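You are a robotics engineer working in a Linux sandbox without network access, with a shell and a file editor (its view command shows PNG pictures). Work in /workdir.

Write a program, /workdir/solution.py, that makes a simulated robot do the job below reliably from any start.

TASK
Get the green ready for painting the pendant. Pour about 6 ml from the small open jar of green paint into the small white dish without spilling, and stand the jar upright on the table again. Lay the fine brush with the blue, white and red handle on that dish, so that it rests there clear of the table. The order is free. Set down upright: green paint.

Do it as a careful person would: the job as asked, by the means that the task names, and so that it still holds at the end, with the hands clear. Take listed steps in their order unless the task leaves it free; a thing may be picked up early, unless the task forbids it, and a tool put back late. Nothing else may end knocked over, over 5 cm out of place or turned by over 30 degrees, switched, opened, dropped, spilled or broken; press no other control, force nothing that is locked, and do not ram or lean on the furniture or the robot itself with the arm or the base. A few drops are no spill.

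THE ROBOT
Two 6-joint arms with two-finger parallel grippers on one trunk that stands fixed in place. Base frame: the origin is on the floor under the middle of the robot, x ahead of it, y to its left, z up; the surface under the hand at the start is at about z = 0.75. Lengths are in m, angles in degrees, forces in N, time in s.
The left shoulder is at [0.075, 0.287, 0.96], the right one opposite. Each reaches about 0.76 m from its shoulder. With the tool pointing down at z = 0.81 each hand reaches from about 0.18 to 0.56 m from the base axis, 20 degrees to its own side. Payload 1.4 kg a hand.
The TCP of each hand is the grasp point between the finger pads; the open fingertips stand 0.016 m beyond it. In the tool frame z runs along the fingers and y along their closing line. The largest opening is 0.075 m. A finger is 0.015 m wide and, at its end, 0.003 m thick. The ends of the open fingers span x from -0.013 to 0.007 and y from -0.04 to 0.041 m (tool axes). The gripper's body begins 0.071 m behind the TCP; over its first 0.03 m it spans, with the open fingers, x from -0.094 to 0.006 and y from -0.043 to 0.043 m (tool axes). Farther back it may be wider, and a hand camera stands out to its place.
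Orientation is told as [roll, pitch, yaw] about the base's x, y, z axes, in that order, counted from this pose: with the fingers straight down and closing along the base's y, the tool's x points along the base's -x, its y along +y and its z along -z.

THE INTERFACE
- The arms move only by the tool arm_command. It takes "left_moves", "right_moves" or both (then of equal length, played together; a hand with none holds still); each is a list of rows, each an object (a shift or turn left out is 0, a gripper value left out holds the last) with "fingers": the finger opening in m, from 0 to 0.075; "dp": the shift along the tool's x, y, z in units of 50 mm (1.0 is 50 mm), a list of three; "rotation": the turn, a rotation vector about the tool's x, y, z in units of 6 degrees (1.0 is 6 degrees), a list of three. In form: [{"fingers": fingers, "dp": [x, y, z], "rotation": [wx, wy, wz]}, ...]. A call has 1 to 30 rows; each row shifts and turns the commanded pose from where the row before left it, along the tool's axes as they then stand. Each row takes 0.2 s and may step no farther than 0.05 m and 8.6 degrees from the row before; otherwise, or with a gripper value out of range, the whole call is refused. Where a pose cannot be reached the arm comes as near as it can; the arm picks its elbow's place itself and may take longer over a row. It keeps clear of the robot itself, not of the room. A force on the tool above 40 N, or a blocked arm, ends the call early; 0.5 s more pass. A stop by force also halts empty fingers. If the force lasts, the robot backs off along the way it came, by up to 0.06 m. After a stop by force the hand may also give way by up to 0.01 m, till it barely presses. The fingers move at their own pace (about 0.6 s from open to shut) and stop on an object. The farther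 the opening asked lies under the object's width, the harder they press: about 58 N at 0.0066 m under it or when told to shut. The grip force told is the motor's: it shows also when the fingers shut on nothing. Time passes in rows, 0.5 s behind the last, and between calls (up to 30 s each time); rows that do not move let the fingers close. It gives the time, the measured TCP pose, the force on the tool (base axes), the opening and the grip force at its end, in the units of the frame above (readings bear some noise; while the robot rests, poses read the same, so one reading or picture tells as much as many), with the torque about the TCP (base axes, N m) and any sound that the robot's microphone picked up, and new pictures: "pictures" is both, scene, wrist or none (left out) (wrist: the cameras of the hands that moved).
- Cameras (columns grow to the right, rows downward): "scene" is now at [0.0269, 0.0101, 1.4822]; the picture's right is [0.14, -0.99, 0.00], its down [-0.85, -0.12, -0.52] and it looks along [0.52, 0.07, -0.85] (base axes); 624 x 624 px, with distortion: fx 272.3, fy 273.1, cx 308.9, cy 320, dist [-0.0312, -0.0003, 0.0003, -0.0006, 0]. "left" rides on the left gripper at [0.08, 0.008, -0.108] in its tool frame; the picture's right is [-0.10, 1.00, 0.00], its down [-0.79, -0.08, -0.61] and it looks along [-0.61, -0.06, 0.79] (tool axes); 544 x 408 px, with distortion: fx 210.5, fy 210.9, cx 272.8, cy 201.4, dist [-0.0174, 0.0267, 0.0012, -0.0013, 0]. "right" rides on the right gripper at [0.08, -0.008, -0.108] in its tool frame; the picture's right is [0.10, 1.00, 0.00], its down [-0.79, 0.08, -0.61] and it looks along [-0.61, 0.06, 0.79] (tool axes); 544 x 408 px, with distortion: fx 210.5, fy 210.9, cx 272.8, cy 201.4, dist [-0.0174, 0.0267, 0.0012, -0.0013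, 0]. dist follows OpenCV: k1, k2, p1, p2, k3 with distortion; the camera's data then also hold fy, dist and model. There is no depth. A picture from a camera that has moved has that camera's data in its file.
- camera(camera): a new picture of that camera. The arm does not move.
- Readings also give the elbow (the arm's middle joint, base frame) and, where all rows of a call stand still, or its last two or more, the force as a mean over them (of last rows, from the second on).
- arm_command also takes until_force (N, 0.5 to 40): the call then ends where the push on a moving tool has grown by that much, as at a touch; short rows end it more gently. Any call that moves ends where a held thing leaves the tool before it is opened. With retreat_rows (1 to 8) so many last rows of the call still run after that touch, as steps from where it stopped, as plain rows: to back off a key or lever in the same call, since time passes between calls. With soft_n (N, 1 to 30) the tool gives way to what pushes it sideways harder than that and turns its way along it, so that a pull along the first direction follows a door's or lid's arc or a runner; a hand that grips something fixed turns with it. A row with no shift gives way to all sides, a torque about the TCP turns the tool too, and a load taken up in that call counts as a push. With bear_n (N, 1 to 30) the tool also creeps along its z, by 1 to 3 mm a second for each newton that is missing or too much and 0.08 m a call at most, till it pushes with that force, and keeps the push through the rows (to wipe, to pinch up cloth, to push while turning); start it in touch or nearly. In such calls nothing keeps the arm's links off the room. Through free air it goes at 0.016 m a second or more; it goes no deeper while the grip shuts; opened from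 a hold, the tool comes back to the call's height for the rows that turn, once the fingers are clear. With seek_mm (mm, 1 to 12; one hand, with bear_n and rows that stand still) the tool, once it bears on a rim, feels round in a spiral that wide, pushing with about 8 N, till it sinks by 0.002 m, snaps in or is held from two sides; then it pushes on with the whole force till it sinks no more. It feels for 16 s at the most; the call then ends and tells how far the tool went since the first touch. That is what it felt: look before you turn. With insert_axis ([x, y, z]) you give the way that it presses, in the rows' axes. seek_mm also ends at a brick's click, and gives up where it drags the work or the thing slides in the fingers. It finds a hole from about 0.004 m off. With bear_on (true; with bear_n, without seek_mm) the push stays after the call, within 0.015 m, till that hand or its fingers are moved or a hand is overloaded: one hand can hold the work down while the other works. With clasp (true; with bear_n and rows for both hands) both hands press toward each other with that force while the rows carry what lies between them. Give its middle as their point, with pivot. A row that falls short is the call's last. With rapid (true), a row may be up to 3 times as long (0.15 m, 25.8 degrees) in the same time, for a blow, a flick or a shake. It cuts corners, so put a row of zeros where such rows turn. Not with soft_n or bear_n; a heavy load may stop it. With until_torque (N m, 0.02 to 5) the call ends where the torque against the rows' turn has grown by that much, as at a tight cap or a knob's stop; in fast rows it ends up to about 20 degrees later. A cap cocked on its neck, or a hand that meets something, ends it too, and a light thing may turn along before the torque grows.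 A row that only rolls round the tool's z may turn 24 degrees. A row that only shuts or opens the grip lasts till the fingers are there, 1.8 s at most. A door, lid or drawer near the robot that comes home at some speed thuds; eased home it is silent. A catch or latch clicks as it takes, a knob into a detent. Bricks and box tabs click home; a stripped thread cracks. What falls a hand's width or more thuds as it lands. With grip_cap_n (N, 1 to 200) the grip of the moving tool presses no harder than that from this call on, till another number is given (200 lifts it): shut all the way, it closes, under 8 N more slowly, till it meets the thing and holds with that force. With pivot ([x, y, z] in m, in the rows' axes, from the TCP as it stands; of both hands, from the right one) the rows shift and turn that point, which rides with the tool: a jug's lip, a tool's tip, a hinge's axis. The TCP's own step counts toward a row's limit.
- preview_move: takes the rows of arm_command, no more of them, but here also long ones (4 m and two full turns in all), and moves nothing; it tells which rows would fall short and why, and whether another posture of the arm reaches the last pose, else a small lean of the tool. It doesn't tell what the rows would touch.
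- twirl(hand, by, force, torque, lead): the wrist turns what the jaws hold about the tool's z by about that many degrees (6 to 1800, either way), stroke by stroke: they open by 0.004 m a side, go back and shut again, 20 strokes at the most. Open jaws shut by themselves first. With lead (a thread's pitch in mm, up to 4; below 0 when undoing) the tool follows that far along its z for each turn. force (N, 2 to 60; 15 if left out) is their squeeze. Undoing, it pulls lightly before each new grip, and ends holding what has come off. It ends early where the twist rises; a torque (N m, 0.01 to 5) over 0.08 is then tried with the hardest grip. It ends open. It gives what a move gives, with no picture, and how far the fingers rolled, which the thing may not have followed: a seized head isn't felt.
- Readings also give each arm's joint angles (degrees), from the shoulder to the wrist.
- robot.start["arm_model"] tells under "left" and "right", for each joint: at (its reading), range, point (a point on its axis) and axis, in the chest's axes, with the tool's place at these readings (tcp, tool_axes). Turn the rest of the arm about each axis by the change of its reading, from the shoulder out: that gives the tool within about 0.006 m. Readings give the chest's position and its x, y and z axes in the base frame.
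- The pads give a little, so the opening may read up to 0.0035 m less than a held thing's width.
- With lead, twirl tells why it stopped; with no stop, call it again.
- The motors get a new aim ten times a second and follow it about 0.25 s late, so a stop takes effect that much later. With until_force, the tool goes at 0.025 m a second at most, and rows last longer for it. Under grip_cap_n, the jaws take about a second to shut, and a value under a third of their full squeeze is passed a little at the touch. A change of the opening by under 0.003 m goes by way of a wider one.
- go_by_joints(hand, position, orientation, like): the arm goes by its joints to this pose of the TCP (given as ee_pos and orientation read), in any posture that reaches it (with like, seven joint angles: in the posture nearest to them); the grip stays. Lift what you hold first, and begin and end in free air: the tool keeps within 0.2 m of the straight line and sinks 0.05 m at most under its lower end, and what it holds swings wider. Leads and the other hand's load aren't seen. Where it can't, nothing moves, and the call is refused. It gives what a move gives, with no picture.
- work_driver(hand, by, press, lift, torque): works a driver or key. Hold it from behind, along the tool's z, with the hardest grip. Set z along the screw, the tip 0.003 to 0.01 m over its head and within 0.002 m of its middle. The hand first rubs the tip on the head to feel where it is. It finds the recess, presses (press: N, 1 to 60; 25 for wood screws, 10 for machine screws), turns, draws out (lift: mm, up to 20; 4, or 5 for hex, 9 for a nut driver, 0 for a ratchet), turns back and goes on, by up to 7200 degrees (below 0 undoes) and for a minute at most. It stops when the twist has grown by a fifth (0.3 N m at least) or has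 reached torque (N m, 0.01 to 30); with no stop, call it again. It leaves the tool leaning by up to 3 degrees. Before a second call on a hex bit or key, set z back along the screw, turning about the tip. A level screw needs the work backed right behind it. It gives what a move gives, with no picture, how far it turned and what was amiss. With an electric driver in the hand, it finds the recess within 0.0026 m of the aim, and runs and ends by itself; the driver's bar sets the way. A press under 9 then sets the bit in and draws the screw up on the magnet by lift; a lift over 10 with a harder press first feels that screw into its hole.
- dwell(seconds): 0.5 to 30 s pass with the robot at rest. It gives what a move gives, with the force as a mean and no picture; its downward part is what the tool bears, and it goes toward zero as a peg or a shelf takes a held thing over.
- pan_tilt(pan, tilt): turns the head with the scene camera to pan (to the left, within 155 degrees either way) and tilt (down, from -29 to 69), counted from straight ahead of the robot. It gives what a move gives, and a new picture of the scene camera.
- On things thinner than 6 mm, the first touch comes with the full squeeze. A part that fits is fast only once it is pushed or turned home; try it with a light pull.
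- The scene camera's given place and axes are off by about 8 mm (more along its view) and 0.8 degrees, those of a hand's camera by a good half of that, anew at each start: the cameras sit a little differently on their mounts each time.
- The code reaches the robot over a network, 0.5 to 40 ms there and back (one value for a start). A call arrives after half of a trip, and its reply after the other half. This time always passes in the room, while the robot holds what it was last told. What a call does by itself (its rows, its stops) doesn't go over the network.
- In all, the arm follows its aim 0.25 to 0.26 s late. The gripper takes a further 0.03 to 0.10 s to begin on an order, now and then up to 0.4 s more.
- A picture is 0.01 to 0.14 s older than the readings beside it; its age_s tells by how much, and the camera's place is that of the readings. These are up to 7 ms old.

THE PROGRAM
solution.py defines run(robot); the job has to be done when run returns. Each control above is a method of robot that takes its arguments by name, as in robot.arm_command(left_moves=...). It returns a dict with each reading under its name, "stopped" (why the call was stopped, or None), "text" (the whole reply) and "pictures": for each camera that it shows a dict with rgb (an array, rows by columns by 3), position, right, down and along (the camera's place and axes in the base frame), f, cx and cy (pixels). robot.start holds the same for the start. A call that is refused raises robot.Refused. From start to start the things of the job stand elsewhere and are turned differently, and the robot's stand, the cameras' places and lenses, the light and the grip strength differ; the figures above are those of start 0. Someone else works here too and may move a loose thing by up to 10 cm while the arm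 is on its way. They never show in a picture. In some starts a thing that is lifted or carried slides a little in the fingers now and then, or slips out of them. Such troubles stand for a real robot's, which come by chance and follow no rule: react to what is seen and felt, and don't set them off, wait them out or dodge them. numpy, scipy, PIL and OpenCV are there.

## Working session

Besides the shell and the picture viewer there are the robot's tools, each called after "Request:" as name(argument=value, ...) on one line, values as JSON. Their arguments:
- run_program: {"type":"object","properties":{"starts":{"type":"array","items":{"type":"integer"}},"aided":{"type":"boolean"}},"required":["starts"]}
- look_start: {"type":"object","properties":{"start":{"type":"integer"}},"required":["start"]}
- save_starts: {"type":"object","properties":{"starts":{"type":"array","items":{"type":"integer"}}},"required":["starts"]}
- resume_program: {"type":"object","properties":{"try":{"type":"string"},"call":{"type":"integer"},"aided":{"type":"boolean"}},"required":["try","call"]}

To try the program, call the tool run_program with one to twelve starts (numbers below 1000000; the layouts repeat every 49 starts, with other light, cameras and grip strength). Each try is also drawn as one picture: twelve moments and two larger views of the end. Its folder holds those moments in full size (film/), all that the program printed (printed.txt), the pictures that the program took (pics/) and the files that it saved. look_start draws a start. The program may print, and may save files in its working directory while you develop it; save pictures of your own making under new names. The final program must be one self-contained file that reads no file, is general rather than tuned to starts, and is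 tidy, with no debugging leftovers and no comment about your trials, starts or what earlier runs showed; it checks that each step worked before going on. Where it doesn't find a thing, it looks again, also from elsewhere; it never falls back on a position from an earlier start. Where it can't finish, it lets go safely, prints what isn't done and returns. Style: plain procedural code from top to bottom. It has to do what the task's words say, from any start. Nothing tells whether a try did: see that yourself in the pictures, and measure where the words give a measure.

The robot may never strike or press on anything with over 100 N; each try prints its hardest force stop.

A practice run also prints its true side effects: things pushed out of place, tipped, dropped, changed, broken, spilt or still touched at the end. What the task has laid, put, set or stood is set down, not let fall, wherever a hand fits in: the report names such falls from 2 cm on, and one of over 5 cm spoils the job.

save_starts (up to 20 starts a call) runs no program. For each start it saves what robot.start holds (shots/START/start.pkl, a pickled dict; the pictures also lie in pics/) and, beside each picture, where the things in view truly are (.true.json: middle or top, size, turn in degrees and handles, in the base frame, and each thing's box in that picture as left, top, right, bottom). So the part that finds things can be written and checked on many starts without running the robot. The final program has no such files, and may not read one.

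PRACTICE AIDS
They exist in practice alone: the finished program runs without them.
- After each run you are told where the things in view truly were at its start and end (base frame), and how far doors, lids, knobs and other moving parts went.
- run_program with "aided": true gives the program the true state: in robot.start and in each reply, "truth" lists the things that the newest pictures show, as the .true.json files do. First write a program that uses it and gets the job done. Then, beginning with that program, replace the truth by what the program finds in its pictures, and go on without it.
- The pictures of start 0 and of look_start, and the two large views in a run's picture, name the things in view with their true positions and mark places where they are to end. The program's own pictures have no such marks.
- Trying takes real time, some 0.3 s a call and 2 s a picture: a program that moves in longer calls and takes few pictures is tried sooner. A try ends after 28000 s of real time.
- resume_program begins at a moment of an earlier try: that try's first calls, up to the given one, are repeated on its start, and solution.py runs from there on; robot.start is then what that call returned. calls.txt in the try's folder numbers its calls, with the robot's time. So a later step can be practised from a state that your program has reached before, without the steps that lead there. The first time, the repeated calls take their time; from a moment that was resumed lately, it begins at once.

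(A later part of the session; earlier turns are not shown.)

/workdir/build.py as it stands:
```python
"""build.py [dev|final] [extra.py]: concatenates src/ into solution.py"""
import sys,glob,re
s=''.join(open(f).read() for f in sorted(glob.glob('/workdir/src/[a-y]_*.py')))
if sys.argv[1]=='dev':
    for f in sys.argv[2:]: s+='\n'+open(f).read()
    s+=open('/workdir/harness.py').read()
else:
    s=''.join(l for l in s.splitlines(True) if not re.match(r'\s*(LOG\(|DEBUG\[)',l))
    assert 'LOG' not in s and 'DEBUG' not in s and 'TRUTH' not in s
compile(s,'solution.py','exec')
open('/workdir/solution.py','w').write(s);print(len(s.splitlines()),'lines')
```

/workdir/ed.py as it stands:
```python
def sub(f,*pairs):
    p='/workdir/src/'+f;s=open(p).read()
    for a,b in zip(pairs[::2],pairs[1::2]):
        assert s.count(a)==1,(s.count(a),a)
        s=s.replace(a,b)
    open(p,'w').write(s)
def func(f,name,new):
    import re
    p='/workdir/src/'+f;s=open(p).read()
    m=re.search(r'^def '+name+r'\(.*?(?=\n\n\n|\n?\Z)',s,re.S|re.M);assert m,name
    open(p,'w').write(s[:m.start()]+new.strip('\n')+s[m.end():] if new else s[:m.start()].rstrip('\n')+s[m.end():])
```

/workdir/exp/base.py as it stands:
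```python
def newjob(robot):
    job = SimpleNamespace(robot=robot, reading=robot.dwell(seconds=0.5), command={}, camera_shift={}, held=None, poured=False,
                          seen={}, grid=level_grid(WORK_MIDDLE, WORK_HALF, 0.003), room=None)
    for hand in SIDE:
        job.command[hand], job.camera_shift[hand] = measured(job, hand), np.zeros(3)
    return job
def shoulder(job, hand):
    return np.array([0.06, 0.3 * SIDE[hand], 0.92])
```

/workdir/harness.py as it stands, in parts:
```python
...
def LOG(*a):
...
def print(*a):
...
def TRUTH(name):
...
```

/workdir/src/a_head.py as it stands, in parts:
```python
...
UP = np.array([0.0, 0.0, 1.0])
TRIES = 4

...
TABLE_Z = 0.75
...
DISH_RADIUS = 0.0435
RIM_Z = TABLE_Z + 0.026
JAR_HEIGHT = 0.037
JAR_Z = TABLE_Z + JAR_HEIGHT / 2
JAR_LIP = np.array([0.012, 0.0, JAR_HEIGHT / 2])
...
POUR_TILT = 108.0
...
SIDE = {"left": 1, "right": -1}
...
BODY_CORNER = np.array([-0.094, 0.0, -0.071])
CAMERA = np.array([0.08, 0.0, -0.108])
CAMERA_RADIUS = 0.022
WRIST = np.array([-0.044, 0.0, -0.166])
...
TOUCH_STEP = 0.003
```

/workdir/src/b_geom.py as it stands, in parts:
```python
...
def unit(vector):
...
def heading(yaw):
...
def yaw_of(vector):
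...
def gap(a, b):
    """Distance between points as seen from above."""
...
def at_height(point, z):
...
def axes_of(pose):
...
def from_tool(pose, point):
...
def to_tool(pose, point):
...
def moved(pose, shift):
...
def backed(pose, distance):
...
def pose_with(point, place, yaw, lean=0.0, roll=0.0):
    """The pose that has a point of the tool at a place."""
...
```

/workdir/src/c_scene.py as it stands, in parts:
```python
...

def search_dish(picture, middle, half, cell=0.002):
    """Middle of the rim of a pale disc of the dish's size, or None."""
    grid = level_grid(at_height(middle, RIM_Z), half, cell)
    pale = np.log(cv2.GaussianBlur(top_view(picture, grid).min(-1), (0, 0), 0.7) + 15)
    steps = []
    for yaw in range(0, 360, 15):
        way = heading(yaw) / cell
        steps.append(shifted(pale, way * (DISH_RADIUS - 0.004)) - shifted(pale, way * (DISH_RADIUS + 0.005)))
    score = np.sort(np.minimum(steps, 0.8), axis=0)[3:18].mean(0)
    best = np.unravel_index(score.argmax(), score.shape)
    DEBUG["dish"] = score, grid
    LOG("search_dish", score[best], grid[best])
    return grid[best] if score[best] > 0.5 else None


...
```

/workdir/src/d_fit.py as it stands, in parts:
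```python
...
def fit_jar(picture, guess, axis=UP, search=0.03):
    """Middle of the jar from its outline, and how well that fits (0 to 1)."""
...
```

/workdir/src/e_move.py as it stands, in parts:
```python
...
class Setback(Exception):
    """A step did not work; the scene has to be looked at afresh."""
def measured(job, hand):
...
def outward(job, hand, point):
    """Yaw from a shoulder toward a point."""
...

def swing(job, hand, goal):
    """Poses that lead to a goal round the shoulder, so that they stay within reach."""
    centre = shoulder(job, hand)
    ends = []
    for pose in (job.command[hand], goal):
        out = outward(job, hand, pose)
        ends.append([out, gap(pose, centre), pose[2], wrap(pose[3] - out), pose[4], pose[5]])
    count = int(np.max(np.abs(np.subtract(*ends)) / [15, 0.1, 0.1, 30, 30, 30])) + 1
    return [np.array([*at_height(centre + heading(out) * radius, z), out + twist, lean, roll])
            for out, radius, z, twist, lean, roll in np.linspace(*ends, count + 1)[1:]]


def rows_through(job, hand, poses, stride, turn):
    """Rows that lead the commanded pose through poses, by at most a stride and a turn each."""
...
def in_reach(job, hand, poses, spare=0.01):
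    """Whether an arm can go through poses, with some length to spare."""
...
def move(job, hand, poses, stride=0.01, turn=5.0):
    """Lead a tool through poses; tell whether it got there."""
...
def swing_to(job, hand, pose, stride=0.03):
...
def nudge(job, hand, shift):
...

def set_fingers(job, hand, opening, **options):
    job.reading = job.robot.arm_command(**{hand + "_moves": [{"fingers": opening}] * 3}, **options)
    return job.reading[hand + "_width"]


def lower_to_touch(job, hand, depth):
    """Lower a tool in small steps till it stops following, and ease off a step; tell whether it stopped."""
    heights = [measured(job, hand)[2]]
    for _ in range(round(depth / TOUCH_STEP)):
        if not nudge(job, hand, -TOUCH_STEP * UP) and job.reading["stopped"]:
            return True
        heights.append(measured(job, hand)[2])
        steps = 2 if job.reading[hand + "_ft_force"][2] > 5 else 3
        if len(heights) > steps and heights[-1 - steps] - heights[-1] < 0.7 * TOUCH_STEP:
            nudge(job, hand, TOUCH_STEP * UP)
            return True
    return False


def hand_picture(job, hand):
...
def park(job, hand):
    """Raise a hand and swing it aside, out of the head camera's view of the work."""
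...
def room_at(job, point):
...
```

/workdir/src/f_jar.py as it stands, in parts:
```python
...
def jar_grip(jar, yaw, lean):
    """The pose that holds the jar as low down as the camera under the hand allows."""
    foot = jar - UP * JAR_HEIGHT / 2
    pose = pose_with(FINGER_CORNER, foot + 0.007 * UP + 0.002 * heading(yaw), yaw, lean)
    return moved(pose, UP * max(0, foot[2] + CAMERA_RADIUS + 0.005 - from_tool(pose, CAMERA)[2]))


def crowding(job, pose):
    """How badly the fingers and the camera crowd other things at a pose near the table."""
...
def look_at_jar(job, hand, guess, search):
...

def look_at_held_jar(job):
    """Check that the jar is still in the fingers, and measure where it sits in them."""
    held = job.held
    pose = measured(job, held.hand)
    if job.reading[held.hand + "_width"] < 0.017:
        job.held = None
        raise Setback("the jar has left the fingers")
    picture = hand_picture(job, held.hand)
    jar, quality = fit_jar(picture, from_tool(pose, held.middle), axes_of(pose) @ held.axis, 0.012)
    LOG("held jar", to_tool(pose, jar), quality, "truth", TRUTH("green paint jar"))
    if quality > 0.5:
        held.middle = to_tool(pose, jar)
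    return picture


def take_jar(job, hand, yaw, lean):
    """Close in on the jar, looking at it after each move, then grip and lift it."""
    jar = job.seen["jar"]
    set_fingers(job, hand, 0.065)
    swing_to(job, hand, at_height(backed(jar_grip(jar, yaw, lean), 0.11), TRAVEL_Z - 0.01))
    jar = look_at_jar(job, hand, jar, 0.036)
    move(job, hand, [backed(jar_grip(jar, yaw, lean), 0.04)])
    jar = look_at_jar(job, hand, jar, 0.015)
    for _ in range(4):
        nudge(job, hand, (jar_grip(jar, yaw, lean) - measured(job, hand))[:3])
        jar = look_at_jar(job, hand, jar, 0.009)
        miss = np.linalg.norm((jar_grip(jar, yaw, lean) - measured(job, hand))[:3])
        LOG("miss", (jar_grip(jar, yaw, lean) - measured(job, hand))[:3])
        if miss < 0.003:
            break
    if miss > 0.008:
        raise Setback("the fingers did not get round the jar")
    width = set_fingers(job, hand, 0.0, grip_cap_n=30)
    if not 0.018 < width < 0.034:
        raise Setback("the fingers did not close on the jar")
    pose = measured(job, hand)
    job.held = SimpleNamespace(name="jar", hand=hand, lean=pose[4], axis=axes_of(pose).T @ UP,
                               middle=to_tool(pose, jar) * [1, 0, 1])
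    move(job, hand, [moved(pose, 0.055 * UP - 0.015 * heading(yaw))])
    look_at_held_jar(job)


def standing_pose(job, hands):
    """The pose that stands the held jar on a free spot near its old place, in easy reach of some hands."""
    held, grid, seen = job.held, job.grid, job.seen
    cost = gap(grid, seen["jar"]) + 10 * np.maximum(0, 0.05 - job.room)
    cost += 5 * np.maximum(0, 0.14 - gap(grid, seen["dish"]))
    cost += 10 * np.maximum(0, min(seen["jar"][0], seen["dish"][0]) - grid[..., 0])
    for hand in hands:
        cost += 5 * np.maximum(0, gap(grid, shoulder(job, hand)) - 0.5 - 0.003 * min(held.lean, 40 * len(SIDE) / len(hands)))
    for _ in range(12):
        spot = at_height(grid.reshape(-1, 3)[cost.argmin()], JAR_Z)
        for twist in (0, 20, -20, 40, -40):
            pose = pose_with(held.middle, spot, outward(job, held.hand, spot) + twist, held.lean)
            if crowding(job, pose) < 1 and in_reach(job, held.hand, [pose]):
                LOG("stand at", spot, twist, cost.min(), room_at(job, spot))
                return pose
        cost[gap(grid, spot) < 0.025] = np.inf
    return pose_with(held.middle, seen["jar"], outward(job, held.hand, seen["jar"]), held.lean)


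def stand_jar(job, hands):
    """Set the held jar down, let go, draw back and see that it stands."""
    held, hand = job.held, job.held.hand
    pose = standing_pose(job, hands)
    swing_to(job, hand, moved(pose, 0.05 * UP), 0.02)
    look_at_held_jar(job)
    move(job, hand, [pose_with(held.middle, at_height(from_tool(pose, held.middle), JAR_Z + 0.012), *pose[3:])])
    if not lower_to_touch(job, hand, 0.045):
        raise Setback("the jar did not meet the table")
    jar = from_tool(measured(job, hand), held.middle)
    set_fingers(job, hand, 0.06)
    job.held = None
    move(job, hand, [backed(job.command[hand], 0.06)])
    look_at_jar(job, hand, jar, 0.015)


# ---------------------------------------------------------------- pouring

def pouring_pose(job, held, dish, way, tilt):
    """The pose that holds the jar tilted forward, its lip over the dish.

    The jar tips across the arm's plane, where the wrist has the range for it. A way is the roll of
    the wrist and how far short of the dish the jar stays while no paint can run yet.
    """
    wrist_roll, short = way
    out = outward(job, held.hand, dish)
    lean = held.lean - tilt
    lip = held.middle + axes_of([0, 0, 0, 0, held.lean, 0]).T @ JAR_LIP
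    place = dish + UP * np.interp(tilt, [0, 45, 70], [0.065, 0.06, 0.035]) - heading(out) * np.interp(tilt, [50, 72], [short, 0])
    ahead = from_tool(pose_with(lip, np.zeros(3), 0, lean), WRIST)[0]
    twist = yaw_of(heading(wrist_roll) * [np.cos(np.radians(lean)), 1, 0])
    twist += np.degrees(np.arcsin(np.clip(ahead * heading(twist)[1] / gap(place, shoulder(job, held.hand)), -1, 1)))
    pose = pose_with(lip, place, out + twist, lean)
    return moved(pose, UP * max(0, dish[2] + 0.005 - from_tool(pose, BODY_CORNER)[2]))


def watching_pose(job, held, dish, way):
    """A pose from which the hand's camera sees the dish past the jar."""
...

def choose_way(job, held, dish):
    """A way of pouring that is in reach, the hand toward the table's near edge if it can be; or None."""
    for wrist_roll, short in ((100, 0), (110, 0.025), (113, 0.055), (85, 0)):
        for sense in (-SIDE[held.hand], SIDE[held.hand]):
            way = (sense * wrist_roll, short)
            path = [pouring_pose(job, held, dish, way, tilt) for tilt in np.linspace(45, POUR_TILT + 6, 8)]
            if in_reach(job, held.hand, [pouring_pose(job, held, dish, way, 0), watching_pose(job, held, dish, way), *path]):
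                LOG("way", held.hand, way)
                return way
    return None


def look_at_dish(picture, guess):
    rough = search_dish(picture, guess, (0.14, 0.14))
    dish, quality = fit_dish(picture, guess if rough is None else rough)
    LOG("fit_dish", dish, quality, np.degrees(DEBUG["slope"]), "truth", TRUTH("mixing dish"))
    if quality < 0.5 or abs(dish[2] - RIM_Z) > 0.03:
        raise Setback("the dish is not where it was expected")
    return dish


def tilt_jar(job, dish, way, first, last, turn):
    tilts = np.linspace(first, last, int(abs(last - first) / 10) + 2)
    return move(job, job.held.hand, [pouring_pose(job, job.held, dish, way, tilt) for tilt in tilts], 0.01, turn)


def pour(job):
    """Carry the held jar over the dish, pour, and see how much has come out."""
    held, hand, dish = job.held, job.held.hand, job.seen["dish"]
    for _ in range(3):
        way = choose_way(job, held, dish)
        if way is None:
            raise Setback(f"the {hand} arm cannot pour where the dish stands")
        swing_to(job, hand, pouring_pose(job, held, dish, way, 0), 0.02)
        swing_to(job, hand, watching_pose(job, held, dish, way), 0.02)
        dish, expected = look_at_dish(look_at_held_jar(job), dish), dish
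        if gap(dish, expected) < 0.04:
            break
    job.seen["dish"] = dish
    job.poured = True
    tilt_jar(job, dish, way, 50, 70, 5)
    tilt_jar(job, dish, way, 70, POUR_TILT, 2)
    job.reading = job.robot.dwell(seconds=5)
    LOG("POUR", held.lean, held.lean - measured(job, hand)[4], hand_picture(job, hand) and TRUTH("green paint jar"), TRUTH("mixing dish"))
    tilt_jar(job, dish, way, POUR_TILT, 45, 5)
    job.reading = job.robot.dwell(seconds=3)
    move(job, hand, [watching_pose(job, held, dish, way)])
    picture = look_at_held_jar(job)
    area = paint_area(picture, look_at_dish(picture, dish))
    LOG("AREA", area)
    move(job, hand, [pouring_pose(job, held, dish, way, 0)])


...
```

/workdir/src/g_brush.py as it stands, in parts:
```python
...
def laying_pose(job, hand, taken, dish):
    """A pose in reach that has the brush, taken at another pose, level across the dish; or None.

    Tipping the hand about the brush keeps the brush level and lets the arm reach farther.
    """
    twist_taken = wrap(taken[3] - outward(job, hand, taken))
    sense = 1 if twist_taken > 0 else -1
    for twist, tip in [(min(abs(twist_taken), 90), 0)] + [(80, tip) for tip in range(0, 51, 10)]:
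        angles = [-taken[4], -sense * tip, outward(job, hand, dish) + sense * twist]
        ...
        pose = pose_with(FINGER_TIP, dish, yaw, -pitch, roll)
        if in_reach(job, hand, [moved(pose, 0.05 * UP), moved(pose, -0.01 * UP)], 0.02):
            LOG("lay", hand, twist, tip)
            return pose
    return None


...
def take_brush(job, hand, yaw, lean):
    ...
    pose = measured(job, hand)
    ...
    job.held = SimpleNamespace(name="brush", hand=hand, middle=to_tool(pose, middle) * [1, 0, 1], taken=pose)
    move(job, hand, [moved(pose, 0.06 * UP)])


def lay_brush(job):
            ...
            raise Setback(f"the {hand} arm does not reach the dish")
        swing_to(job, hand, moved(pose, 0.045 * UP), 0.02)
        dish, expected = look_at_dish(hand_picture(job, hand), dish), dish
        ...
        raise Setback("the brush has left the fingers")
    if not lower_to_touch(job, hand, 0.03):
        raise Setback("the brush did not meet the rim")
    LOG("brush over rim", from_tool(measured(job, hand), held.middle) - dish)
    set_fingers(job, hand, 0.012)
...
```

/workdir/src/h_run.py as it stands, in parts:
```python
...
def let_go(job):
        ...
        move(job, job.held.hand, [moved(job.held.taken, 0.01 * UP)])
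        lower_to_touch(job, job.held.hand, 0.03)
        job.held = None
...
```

```bash
cd /workdir; python - <<'E'
from ed import *
sub('c_scene.py','def search_dish(picture, middle, half, cell=0.002):','def search_dish(picture, middle, half, least=0.5, cell=0.002):','score[best] > 0.5 ','score[best] > least ')
sub('a_head.py','TRIES = 4','TRIES = 7')
func('e_move.py','lower_to_touch','''
def lower_to_touch(job, hand):
    """Lower a tool in small steps till it stops following, and ease off a step."""
    heights = [measured(job, hand)[2]]
    for _ in range(22):
        if not nudge(job, hand, -TOUCH_STEP * UP) and job.reading["stopped"]:
            return
        heights.append(measured(job, hand)[2])
        push = job.reading[hand + "_ft_force"][2]
        steps = 2 if push > 5 else 3 if push > 2.5 else 5
        if len(heights) > steps and heights[-1 - steps] - heights[-1] < 0.6 * TOUCH_STEP:
            nudge(job, hand, TOUCH_STEP * UP)
            return
    raise Setback(f"the {hand} hand met nothing on its way down")
''')
sub('e_move.py','def swing(job, hand, goal):','def swing(job, hand, goal, spacing=0.15):',
'count = int(np.max(np.abs(np.subtract(*ends)) / [15, 0.1, 0.1, 30, 30, 30])) + 1','count = int(np.max(np.abs(np.subtract(*ends)) / [100, 1, 1, 200, 200, 200]) / spacing) + 1',
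'def set_fingers(job, hand, opening, **options):','def set_fingers(job, hand, opening):','* 3}, **options)','* 3})')
sub('f_jar.py','foot + 0.007 * UP + 0.002 * heading(yaw)','foot + 0.005 * UP + depth * heading(yaw)',
'''    foot = jar - UP * JAR_HEIGHT / 2
''','''    foot = jar - UP * JAR_HEIGHT / 2
    depth = np.interp(lean, [52, 58], [0.006, 0.002])
''',', grip_cap_n=30','',
'move(job, hand, [moved(pose, 0.055 * UP - 0.015 * heading(yaw))])\n    look_at_held_jar(job)','LOG("GRIP", width, job.reading[hand + "_grasp_force"], job.held.middle, pose[4])\n    move(job, hand, [moved(pose, 0.03 * UP - 0.008 * heading(yaw))])\n    look_at_held_jar(job)\n    job.held.slid = np.zeros(3)',
'middle=to_tool(pose, jar) * [1, 0, 1])','middle=to_tool(pose, jar) * [1, 0, 1], slid=np.zeros(3))',
'rough = search_dish(picture, guess, (0.14, 0.14))','rough = search_dish(picture, guess, (0.14, 0.14), 0.15)',
'heading(wrist_roll) * [','heading(wrist_roll * min(tilt / 45, 1)) * [',
'''        swing_to(job, hand, pouring_pose(job, held, dish, way, 0), 0.02)
''','',
'''    for _ in range(3):
        way = choose_way''','''    for _ in carry_jar(job, pouring_pose(job, held, dish, (0, 0), 0)):
        if np.linalg.norm(held.slid) > 0.005:
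            raise Setback("the jar has slid in the fingers")
    for _ in range(3):
        way = choose_way''',
'''    move(job, hand, [pouring_pose(job, held, dish, way, 0)])''','''    swing_to(job, hand, pouring_pose(job, held, dish, way, 0), 0.02)''')
func('f_jar.py','look_at_held_jar','''
def look_at_held_jar(job):
    """Check that the jar is still in the fingers, and measure where it sits in them."""
    held = job.held
    picture = hand_picture(job, held.hand)
    pose = measured(job, held.hand)
    if job.reading[held.hand + "_width"] < 0.017:
        job.held = None
        raise Setback("the jar has left the fingers")
    jar, quality = fit_jar(picture, from_tool(pose, held.middle), axes_of(pose) @ held.axis, 0.018)
    if quality > 0.5:
        shift, sight = to_tool(pose, jar) - held.middle, unit(held.middle - CAMERA)
        held.slid += shift - sight * (shift @ sight)
        held.middle += shift
    LOG("held jar", to_tool(pose, jar), quality, np.linalg.norm(held.slid), "truth", TRUTH("green paint jar"))
    return picture


def carrying_pose(job, pose):
    """The pose at the least height at which the held jar and the camera pass over what lies there."""
    jar, camera = from_tool(pose, job.held.middle), from_tool(pose, CAMERA)
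    near_dish = (DISH_RADIUS + 0.06, DISH_RADIUS + 0.11)
    jar_z = JAR_Z + max(np.interp(room_at(job, jar), [0.025, 0.045], [0.028, 0.018]),
                        np.interp(gap(jar, job.seen["dish"]), near_dish, [0.044, 0]))
    camera_z = TABLE_Z + CAMERA_RADIUS + np.interp(gap(camera, job.seen["dish"]), near_dish, [0.044, 0.025])
    return moved(pose, UP * max(jar_z - jar[2], camera_z - camera[2]))


def carry_jar(job, goal):
    """Carry the upright jar low, so that a slip does little harm; look at it and pause after each short leg."""
    hand = job.held.hand
    path = [job.command[hand], *swing(job, hand, goal, 0.02)]
    for first in range(0, len(path) - 1, 3):
        sag = np.clip(job.command[hand][2] - measured(job, hand)[2], 0, 0.02)
        move(job, hand, [moved(carrying_pose(job, pose), sag * UP) for pose in path[first:first + 4]], 0.015)
        yield look_at_held_jar(job)
''')
func('f_jar.py','standing_pose','''
def standing_pose(job, hands):
    """The pose that stands the held jar on the nearest free spot in easy reach of some hands."""
    held, grid, seen = job.held, job.grid, job.seen
    cost = gap(grid, job.command[held.hand]) + 0.3 * gap(grid, seen["jar"]) + 10 * np.maximum(0, 0.05 - job.room)
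    cost += 5 * np.maximum(0, 0.14 - gap(grid, seen["dish"]))
    cost += 10 * np.maximum(0, min(seen["jar"][0], seen["dish"][0]) - grid[..., 0])
    for hand in hands:
        cost += 5 * np.maximum(0, np.abs(gap(grid, shoulder(job, hand)) - 0.48) - 0.13)
    for _ in range(40):
        spot = at_height(grid.reshape(-1, 3)[cost.argmin()], JAR_Z)
        for twist in (0, 20, -20, 40, -40):
            pose = pose_with(held.middle, spot, outward(job, held.hand, spot) + twist, held.lean)
            if crowding(job, pose) < 1 and in_reach(job, held.hand, [pose]):
                LOG("stand at", spot, twist, cost.min(), room_at(job, spot))
                return pose
        cost[gap(grid, spot) < 0.025] = np.inf
    return pose_with(held.middle, seen["jar"], outward(job, held.hand, seen["jar"]), held.lean)
''')
func('f_jar.py','stand_jar','''
def stand_jar(job, hands):
    """Set the held jar down, let go, draw back and see that it stands."""
    held, hand = job.held, job.held.hand
    pose = standing_pose(job, hands)
    for _ in carry_jar(job, pose):
        pass
    move(job, hand, [pose_with(held.middle, at_height(from_tool(pose, held.middle), JAR_Z + 0.012), *pose[3:])])
    lower_to_touch(job, hand)
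    jar = from_tool(measured(job, hand), held.middle)
    LOG("STAND", jar)
    set_fingers(job, hand, 0.06)
    job.held = None
    move(job, hand, [backed(job.command[hand], 0.06)])
    look_at_jar(job, hand, jar, 0.015)
''')
sub('g_brush.py','''    if not lower_to_touch(job, hand, 0.045):
        raise Setback("the fingers did not meet the table")
''','    lower_to_touch(job, hand)\n','''    if not lower_to_touch(job, hand, 0.03):
        raise Setback("the brush did not meet the rim")
''','    lower_to_touch(job, hand)\n',', grip_cap_n=30','','moved(pose, 0.06 * UP)','moved(pose, 0.065 * UP)',
'swing_to(job, hand, moved(pose, 0.045 * UP), 0.02)','swing_to(job, hand, moved(pose, 0.04 * UP + 0.02 * heading(pose[3])), 0.02)',
'[moved(pose, 0.05 * UP), moved(pose, -0.01 * UP)]','[moved(pose, 0.04 * UP + 0.02 * heading(yaw)), moved(pose, -0.01 * UP)]')
sub('h_run.py','lower_to_touch(job, job.held.hand, 0.03)','lower_to_touch(job, job.held.hand)')
E
cat > exp/e2.py <<'E'
def run(robot):
    job = newjob(robot)
    for hand in SIDE: park(job, hand)
    for x in (0.22, 0.3, 0.38, 0.46, 0.54, 0.6):
        out = []
        for y in (-0.12, -0.04, 0.04, 0.12, 0.2, 0.3):
            dish = np.array([x, y, RIM_Z]); s = ""
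            for hand in SIDE:
                if gap(dish, shoulder(job, hand)) > 0.63: continue
                held = SimpleNamespace(hand=hand, lean=43, middle=to_tool(jar_grip(dish, 0, 43), dish))
                w = choose_way(job, held, dish)
                s += hand[0] + (str(w[0]) if w else "--")
            out.append("%-11s" % s)
        print(x, *out)
E
python build.py dev exp/base.py exp/e2.py
```

```text
967 lines
```

Request:
run_program(starts=[3], aided=true)

```text
start 3: the program ran to its end; ended at 11 s after 251 calls; force stops 0; side effects: none; picture: runs/019_start3/film.png
truly, at the start (base frame, m): green paint jar middle [0.662, -0.027, 0.768], turned 26.0 degrees; mixing dish middle [0.522, 0.119, 0.763], turned -162.0 degrees; work table top [0.715, 0.0, 0.75], turned -90.0 degrees; fine paint brush middle [0.436, -0.137, 0.753], turned 2.0 degrees; half-painted pendant middle [0.5, -0.001, 0.751], turned -90.0 degrees; flat paint brush middle [0.455, 0.335, 0.754], turned -98.0 degrees; green paint jar lid middle [0.552, -0.097, 0.755], turned -90.0 degrees; resin brush middle [0.488, 0.335, 0.753], turned -94.0 degrees; wooden liner brush middle [0.465, -0.345, 0.753], turned 103.0 degrees; blue paint jar lid middle [0.575, -0.275, 0.785], turned -80.0 degrees; blue paint jar middle [0.575, -0.275, 0.768], turned -80.0 degrees; cotton bud middle [0.535, -0.36, 0.752], turned 70.0 degrees; red and white earring middle [0.647, -0.174, 0.751], turned 122.0 degrees; cotton bud middle [0.558, -0.385, 0.752], turned 81.0 degrees
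truly, at the end (base frame, m): green paint jar middle [0.662, -0.027, 0.768], turned 26.0 degrees; mixing dish middle [0.522, 0.119, 0.763], turned -162.0 degrees; work table top [0.715, 0.0, 0.75], turned -90.0 degrees; fine paint brush middle [0.436, -0.137, 0.753], turned 2.0 degrees; flat paint brush middle [0.455, 0.335, 0.754], turned -98.0 degrees; yellow pendant middle [0.53, 0.56, 0.805], turned -90.0 degrees; sponge middle [0.48, -0.5, 0.766]; banding wheel middle [0.53, 0.56, 0.798], turned to -0.0 degrees (shut 0.0, open 360.0); resin brush middle [0.488, 0.335, 0.753], turned -94.0 degrees; wooden liner brush middle [0.465, -0.345, 0.753], turned 103.0 degrees; pencil middle [0.43, 0.62, 0.754], turned -86.0 degrees; banding wheel base middle [0.53, 0.56, 0.768], turned -90.0 degrees; cotton bud middle [0.535, -0.36, 0.752], turned 70.0 degrees; cotton bud middle [0.558, -0.385, 0.752], turned 81.0 degrees; necklace middle [0.572, -0.462, 0.752], turned -90.0 degrees; blue paint jar lid middle [0.575, -0.275, 0.785], turned -80.0 degrees
truly, parts that move: banding wheel turns from 0 (shut) to 360 (open) degrees: -0 at the start, -0 to -0 on the way, -0 at the end
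0.22 l--r--      l--r--      l--r--      l--r--      l--r--      l--r--     
0.3 l100r-85    l100r-100   l100r-100   l85r-100    l--r-113    l--        
0.38 l-110r100   l-100r100   l-100r100   l-100r110   l-100r--    l-100      
0.46 l-113r100   l-110r100   l-100r110   l-100r113   l-100       l-100      
0.54 r100        l--r110     l-110r--    l-100       l-100       l-100      
0.6 r113        r--         l--         l-113       l-110       l-110
```

```bash
cd /workdir; awk '/PRINT 0.22/{exit} {print}' runs/019_start3/log.txt | grep "pv l" | sed -n 25,32p | cut -c40-150; echo; awk '/PRINT 0.22/{exit} {print}' runs/019_start3/log.txt | grep "pv r" | sed -n 25,32p | cut -c40-150; echo;  awk '/PRINT 0.22/{p=1} /PRINT 0.3 /{exit} p{print}' runs/019_start3/log.txt | grep "pv l\|way l" | tail -26 | cut -c1-130| sed 's/left hand would fall short//'
```

```text
row 5, 6, 7, 8, 9, 10, 11, 12, 13, 14 (row 5: the arm would meet the robot's body; short by 0.042 m and 5.0 deg
row 5, 6 (row 5: the arm would meet the robot's body; short by 0.042 m and 5.0 degrees; another posture of the 
row 5, 6, 7, 8, 9, 10, 11, 12, 13, 14 (row 5: the arm would meet the robot's body; short by 0.04 m and 5.0 degr
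row 5, 6, 7, 8, 9, 10, 11, 12, 13, 14 (row 5: the arm would meet the robot's body; short by 0.04 m and 5.0 degr
row 5, 6, 7, 8, 9, 10, 11, 12, 13, 14 (row 5: the arm would meet the robot's body; short by 0.052 m and 7.0 deg
row 5, 6, 7, 8, 9, 10, 11, 12, 13, 14 (row 5: the arm would meet the robot's body; short by 0.052 m and 7.0 deg
row 5, 6, 7, 8, 9, 10, 11, 12, 13, 14 (row 5: the arm would meet the robot's body; short by 0.042 m and 5.0 deg
row 5, 6 (row 5: the arm would meet the robot's body; short by 0.042 m and 5.0 degrees; another posture of the 

 row 7, 8, 9, 11, 12, 13, 14, 15, 16 (row 7: the arm would meet the robot's body; short by 0.013 m and 1.0 degr
 row 7, 8, 9, 10, 11, 12, 13, 14, 15, 16 (row 7: the arm would meet the robot's body; short by 0.013 m and 1.0 
 row 7, 8, 9, 10, 11, 12, 13, 14, 15, 16 (row 7: the arm would meet the robot's body; short by 0.024 m and 2.0 
 row 7, 8, 9, 10, 11, 12, 13, 14, 15, 16 (row 7: the arm would meet the robot's body; short by 0.024 m and 2.0 
 row 7, 8, 9, 10, 11, 12, 13, 14, 15, 16 (row 7: the arm would meet the robot's body; short by 0.041 m and 4.0 
 row 7, 8, 9, 10, 11, 12, 13, 14 (row 7: the arm would meet the robot's body; short by 0.041 m and 4.0 degrees;
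 row 7, 8, 10, 11, 12, 13, 14, 15, 16 (row 7: the arm would meet the robot's body; short by 0.013 m and 1.0 deg
 row 7, 8, 9, 10, 11, 12, 13, 14, 15, 16 (row 7: the arm would meet the robot's body; short by 0.013 m and 1.0 

way left [100 0]
      pv l : row 13, 14 (row 13: the arm would meet the robot's body; short by 0.004 m and 8.0 degrees; 
      pv l : row 6, 7, 8, 9, 10, 11, 12, 13, 14 (row 6: the arm would meet the robot's body; short by 0.
      pv l : row 5, 6, 13, 14 (row 5: the arm would meet the robot's body; short by 0.03 m and 3.0 degre
      pv l : row 5, 6 (row 5: the arm would meet the robot's body; short by 0.03 m and 3.0 degrees; anot
      pv l : row 5, 6, 13, 14 (row 5: the arm would meet the robot's body; short by 0.037 m and 4.0 degr
      pv l : row 5, 6 (row 5: the arm would meet the robot's body; short by 0.037 m and 4.0 degrees; ano
      pv l : row 13, 14 (row 13: the arm would meet the robot's body; short by 0.003 m and 6.0 degrees; 
      pv l every row is in reach
way left [85 0]
      pv l : row 4, 5, 12, 13 (row 4: the arm would meet the robot's body; short by 0.028 m and 2.0 degr
      pv l : row 4, 5 (row 4: the arm would meet the robot's body; short by 0.028 m and 2.0 degrees; ano
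      pv l : row 4, 5, 12, 13 (row 4: the arm would meet the robot's body; short by 0.033 m and 3.0 degr
      pv l : row 4, 5 (row 4: the arm would meet the robot's body; short by 0.033 m and 3.0 degrees; ano
      pv l : row 4, 5, 12, 13 (row 4: the arm would meet the robot's body; short by 0.032 m and 3.0 degr
      pv l : row 4, 5, 6, 7, 8 (row 4: the arm would meet the robot's body; short by 0.032 m and 3.0 deg
      pv l : row 4, 5, 12, 13 (row 4: the arm would meet the robot's body; short by 0.028 m and 2.0 degr
      pv l : row 4, 5 (row 4: the arm would meet the robot's body; short by 0.028 m and 2.0 degrees; ano
      pv l : row 2, 3, 11 (row 2: the arm would meet the robot's body; short by 0.025 m and 1.0 degrees;
      pv l : row 2, 3, 11 (row 2: the arm would meet the robot's body; short by 0.025 m and 1.0 degrees;
      pv l : row 2, 3, 11 (row 2: the arm would meet the robot's body; short by 0.027 m and 1.0 degrees;
      pv l : row 2, 3, 11 (row 2: the arm would meet the robot's body; short by 0.027 m and 1.0 degrees;
      pv l : row 2, 3, 11 (row 2: the arm would meet the robot's body; short by 0.044 m and 1.0 degrees;
      pv l : row 2, 3, 11 (row 2: the arm would meet the robot's body; short by 0.044 m and 1.0 degrees;
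      pv l : row 2, 3 (row 2: the arm would meet the robot's body; short by 0.025 m and 1.0 degrees; ano
      pv l : row 2, 3 (row 2: the arm would meet the robot's body; short by 0.025 m and 1.0 degrees; ano
```

```bash
cd /workdir; cat > exp/e2.py <<'E'
import re
def run(robot):
    job = newjob(robot)
    for hand in SIDE: park(job, hand)
    for x, y in ((0.245, 0.085), (0.25, 0.125), (0.295, 0.135), (0.3, 0.05), (0.22,0.0), (0.3,0.22)):
        dish = np.array([x, y, RIM_Z])
        for hand in SIDE:
            held = SimpleNamespace(hand=hand, lean=43, middle=to_tool(jar_grip(dish, 0, 43), dish))
            out = outward(job, hand, dish); line = []
            for tilt in (0, 25, 45, 80, 112):
                p0 = pouring_pose(job, held, dish, (0, 0), tilt); loc = to_tool(p0, dish); s = {}
                for sense in (-1, 1):
                    tws = [sense * t for t in range(0, 151, 15)] if tilt < 60 else [sense * t for t in (105, 120, 135, 150, 135, 120, 105, 90, 75, 60, 45)]
                    poses = [pose_with(loc, dish, out + t, p0[4]) for t in tws]
                    pre = swing(job, hand, poses[0])
                    txt = robot.preview_move(**{hand + "_moves": rows_through(job, hand, pre + poses[1:], 1, 180)})["text"]
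                    m = re.search(r"short: row ([\d, ]+)", txt); bad = [int(v) for v in m.group(1).split(",")] if m else []
                    for i, t in enumerate(tws): s[t] = s.get(t, False) or (len(pre) + i not in bad)
                line.append("".join(("|" if t == 0 else "") + ("o" if s.get(t) else "." if t in s else " ") for t in range(-150, 151, 15)))
            print(x, y, hand[0], "  ".join(line))
E
python build.py dev exp/base.py exp/e2.py
```

```text
973 lines
```

Request:
run_program(starts=[3], aided=true)

```text
start 3: the program ran to its end; ended at 9 s after 123 calls; force stops 0; side effects: none; picture: runs/020_start3/film.png
truly, at the start (base frame, m): green paint jar middle [0.662, -0.027, 0.768], turned 26.0 degrees; mixing dish middle [0.522, 0.119, 0.763], turned -162.0 degrees; work table top [0.715, 0.0, 0.75], turned -90.0 degrees; fine paint brush middle [0.436, -0.137, 0.753], turned 2.0 degrees; half-painted pendant middle [0.5, -0.001, 0.751], turned -90.0 degrees; flat paint brush middle [0.455, 0.335, 0.754], turned -98.0 degrees; green paint jar lid middle [0.552, -0.097, 0.755], turned -90.0 degrees; resin brush middle [0.488, 0.335, 0.753], turned -94.0 degrees; wooden liner brush middle [0.465, -0.345, 0.753], turned 103.0 degrees; blue paint jar lid middle [0.575, -0.275, 0.785], turned -80.0 degrees; blue paint jar middle [0.575, -0.275, 0.768], turned -80.0 degrees; cotton bud middle [0.535, -0.36, 0.752], turned 70.0 degrees; red and white earring middle [0.647, -0.174, 0.751], turned 122.0 degrees; cotton bud middle [0.558, -0.385, 0.752], turned 81.0 degrees
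truly, at the end (base frame, m): green paint jar middle [0.662, -0.027, 0.768], turned 26.0 degrees; mixing dish middle [0.522, 0.119, 0.763], turned -162.0 degrees; work table top [0.715, 0.0, 0.75], turned -90.0 degrees; fine paint brush middle [0.436, -0.137, 0.753], turned 2.0 degrees; flat paint brush middle [0.455, 0.335, 0.754], turned -98.0 degrees; sponge middle [0.48, -0.5, 0.766]; yellow pendant middle [0.53, 0.56, 0.805], turned -90.0 degrees; banding wheel middle [0.53, 0.56, 0.798], turned to -0.0 degrees (shut 0.0, open 360.0); resin brush middle [0.488, 0.335, 0.753], turned -94.0 degrees; wooden liner brush middle [0.465, -0.345, 0.753], turned 103.0 degrees; pencil middle [0.43, 0.62, 0.754], turned -86.0 degrees; banding wheel base middle [0.53, 0.56, 0.768], turned -90.0 degrees; cotton bud middle [0.535, -0.36, 0.752], turned 70.0 degrees; cotton bud middle [0.558, -0.385, 0.752], turned 81.0 degrees; necklace middle [0.572, -0.462, 0.752], turned -90.0 degrees; blue paint jar lid middle [0.575, -0.275, 0.785], turned -80.0 degrees
truly, parts that move: banding wheel turns from 0 (shut) to 360 (open) degrees: -0 at the start, -0 to -0 on the way, -0 at the end
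0.245 0.085 l ....ooo...|...........  ...ooooooo|oooooooo...  ..oooooooo|ooooooooo..  ........  |   ooooooo.  ........  |   ..ooooo.
0.245 0.085 r ..........|ooooooo....  ...ooooooo|oooooooo...  ..oooooooo|ooooooooo..  ..oooo..  |   ........  ..ooo...  |   ........
0.25 0.125 l ..........|...........  ...ooooooo|oooooooo...  ..oooooooo|ooooooooo..  ........  |   ooooooo.  ........  |   ..ooooo.
0.25 0.125 r ..........|ooooooo....  ...ooooooo|oooooooo...  ..oooooooo|ooooooooo..  ..oooo..  |   ........  ..oo....  |   ........
0.295 0.135 l ....oooooo|...........  ...ooooooo|oooooooo...  ..oooooooo|ooooooooo..  .ooooooo  |   ooooooo.  .....o..  |   ..ooooo.
0.295 0.135 r .........o|ooooooo....  ...ooooooo|oooooooo...  ..oooooooo|ooooooooo..  ..ooo...  |   ...ooo..  ..oo....  |   ........
0.3 0.05 l ....oooooo|o..........  ...ooooooo|oooooooo...  ..oooooooo|ooooooooo..  ..oooooo  |   oooooo..  ........  |   ...ooo..
0.3 0.05 r .........o|ooooooo....  ...ooooooo|oooooooo...  ..oooooooo|ooooooooo..  ..oooo..  |   ..oooo..  ..ooo...  |   ........
0.22 0.0 l ....ooo...|...........  ...oooo...|....ooo....  ..oooooooo|ooooooooo..  ........  |   oooooo..  ........  |   ...ooo..
0.22 0.0 r ..........|....ooo....  ....ooo...|....oooo...  ..oooooooo|ooooooooo..  ..oooooo  |   ........  ..ooo...  |   ........
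0.3 0.22 l ..........|...........  ...ooooooo|oooooooo...  ..oooooooo|ooooooooo..  .ooooooo  |   ooooooo.  ...ooo..  |   ..ooooo.
0.3 0.22 r ........oo|ooooo......  .........o|oo.........  ..........|...........  ..o.....  |   .....o..  ........  |   ........
```

```bash
cd /workdir; python - <<'E'
from ed import *
func('f_jar.py','pouring_pose','''
def pouring_pose(job, held, dish, way, tilt):
    """The pose that holds the jar tilted forward, its lip over the dish once paint can run.

    The jar tips across the arm's plane, where the wrist has the range for it. A way is the roll of
    the wrist and how far short of a distant dish the jar stays at first.
    """
    wrist_roll, short = way
    centre, out, lean = shoulder(job, held.hand), outward(job, held.hand, dish), held.lean - tilt
    radius = max(gap(dish, centre) - np.interp(tilt, [50, 72], [short, 0]), np.interp(tilt, [0, 45], [0.39, 0.2]))
    place = at_height(centre + radius * heading(out), dish[2] + np.interp(tilt, [0, 45, 70], [0.065, 0.06, 0.035]))
    lip = held.middle + axes_of([0, 0, 0, 0, held.lean, 0]).T @ JAR_LIP
    wrist_ahead = from_tool(pose_with(lip, np.zeros(3), 0, lean), WRIST)[0]
    twist = yaw_of(heading(wrist_roll * min(tilt / 45, 1)) * [np.cos(np.radians(lean)), 1, 0])
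    twist += np.degrees(np.arcsin(np.clip(wrist_ahead * heading(twist)[1] / radius, -1, 1)))
    pose = pose_with(lip, place, out + twist, lean)
    return moved(pose, UP * max(0, dish[2] + 0.005 - from_tool(pose, BODY_CORNER)[2]))
''')
func('f_jar.py','choose_way','''
def choose_way(job, held, dish):
    """A way of pouring that is in reach, the hand toward the table's near edge if it can be; or None."""
    for wrist_roll, short in ((100, 0), (110, 0.025), (113, 0.055), (85, 0)):
        for sense in (-SIDE[held.hand], SIDE[held.hand]):
            way = (sense * wrist_roll, short)
            path = [pouring_pose(job, held, dish, way, 0), watching_pose(job, held, dish, way)]
            path += [pouring_pose(job, held, dish, way, tilt) for tilt in np.linspace(45, POUR_TILT + 6, 8)]
            if in_reach(job, held.hand, path) and in_reach(job, held.hand, path, -0.015):
                LOG("way", held.hand, way)
                return way
    return None
''')
func('f_jar.py','tilt_jar','''
def tilt_jar(job, dish, way, goal, turn):
    held = job.held
    tilts = np.linspace(held.lean - job.command[held.hand][4], goal, 7)[1:]
    return move(job, held.hand, [pouring_pose(job, held, dish, way, tilt) for tilt in tilts], 0.012, turn)
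''')
sub('f_jar.py','tilt_jar(job, dish, way, 50, 70, 5)','tilt_jar(job, dish, way, 70, 5)','way, 70, POUR_TILT, 2)','way, POUR_TILT, 2.2)','way, POUR_TILT, 45, 5)','way, 45, 5.5)')
E
cat > summ.sh <<'E'
for d in runs/$1_start*; do echo "== $d"; grep -h "^grip\|^GRIP\|^POUR\|^AREA\|^LAID\|^PRINT\|!!\|^END" $d/log.txt | sed 's/ \[[^]]*\] \[[^]]*\] F .*!!/ !!/' | cut -c1-${2:-150}; done
E
python build.py dev
```

```text
945 lines
```

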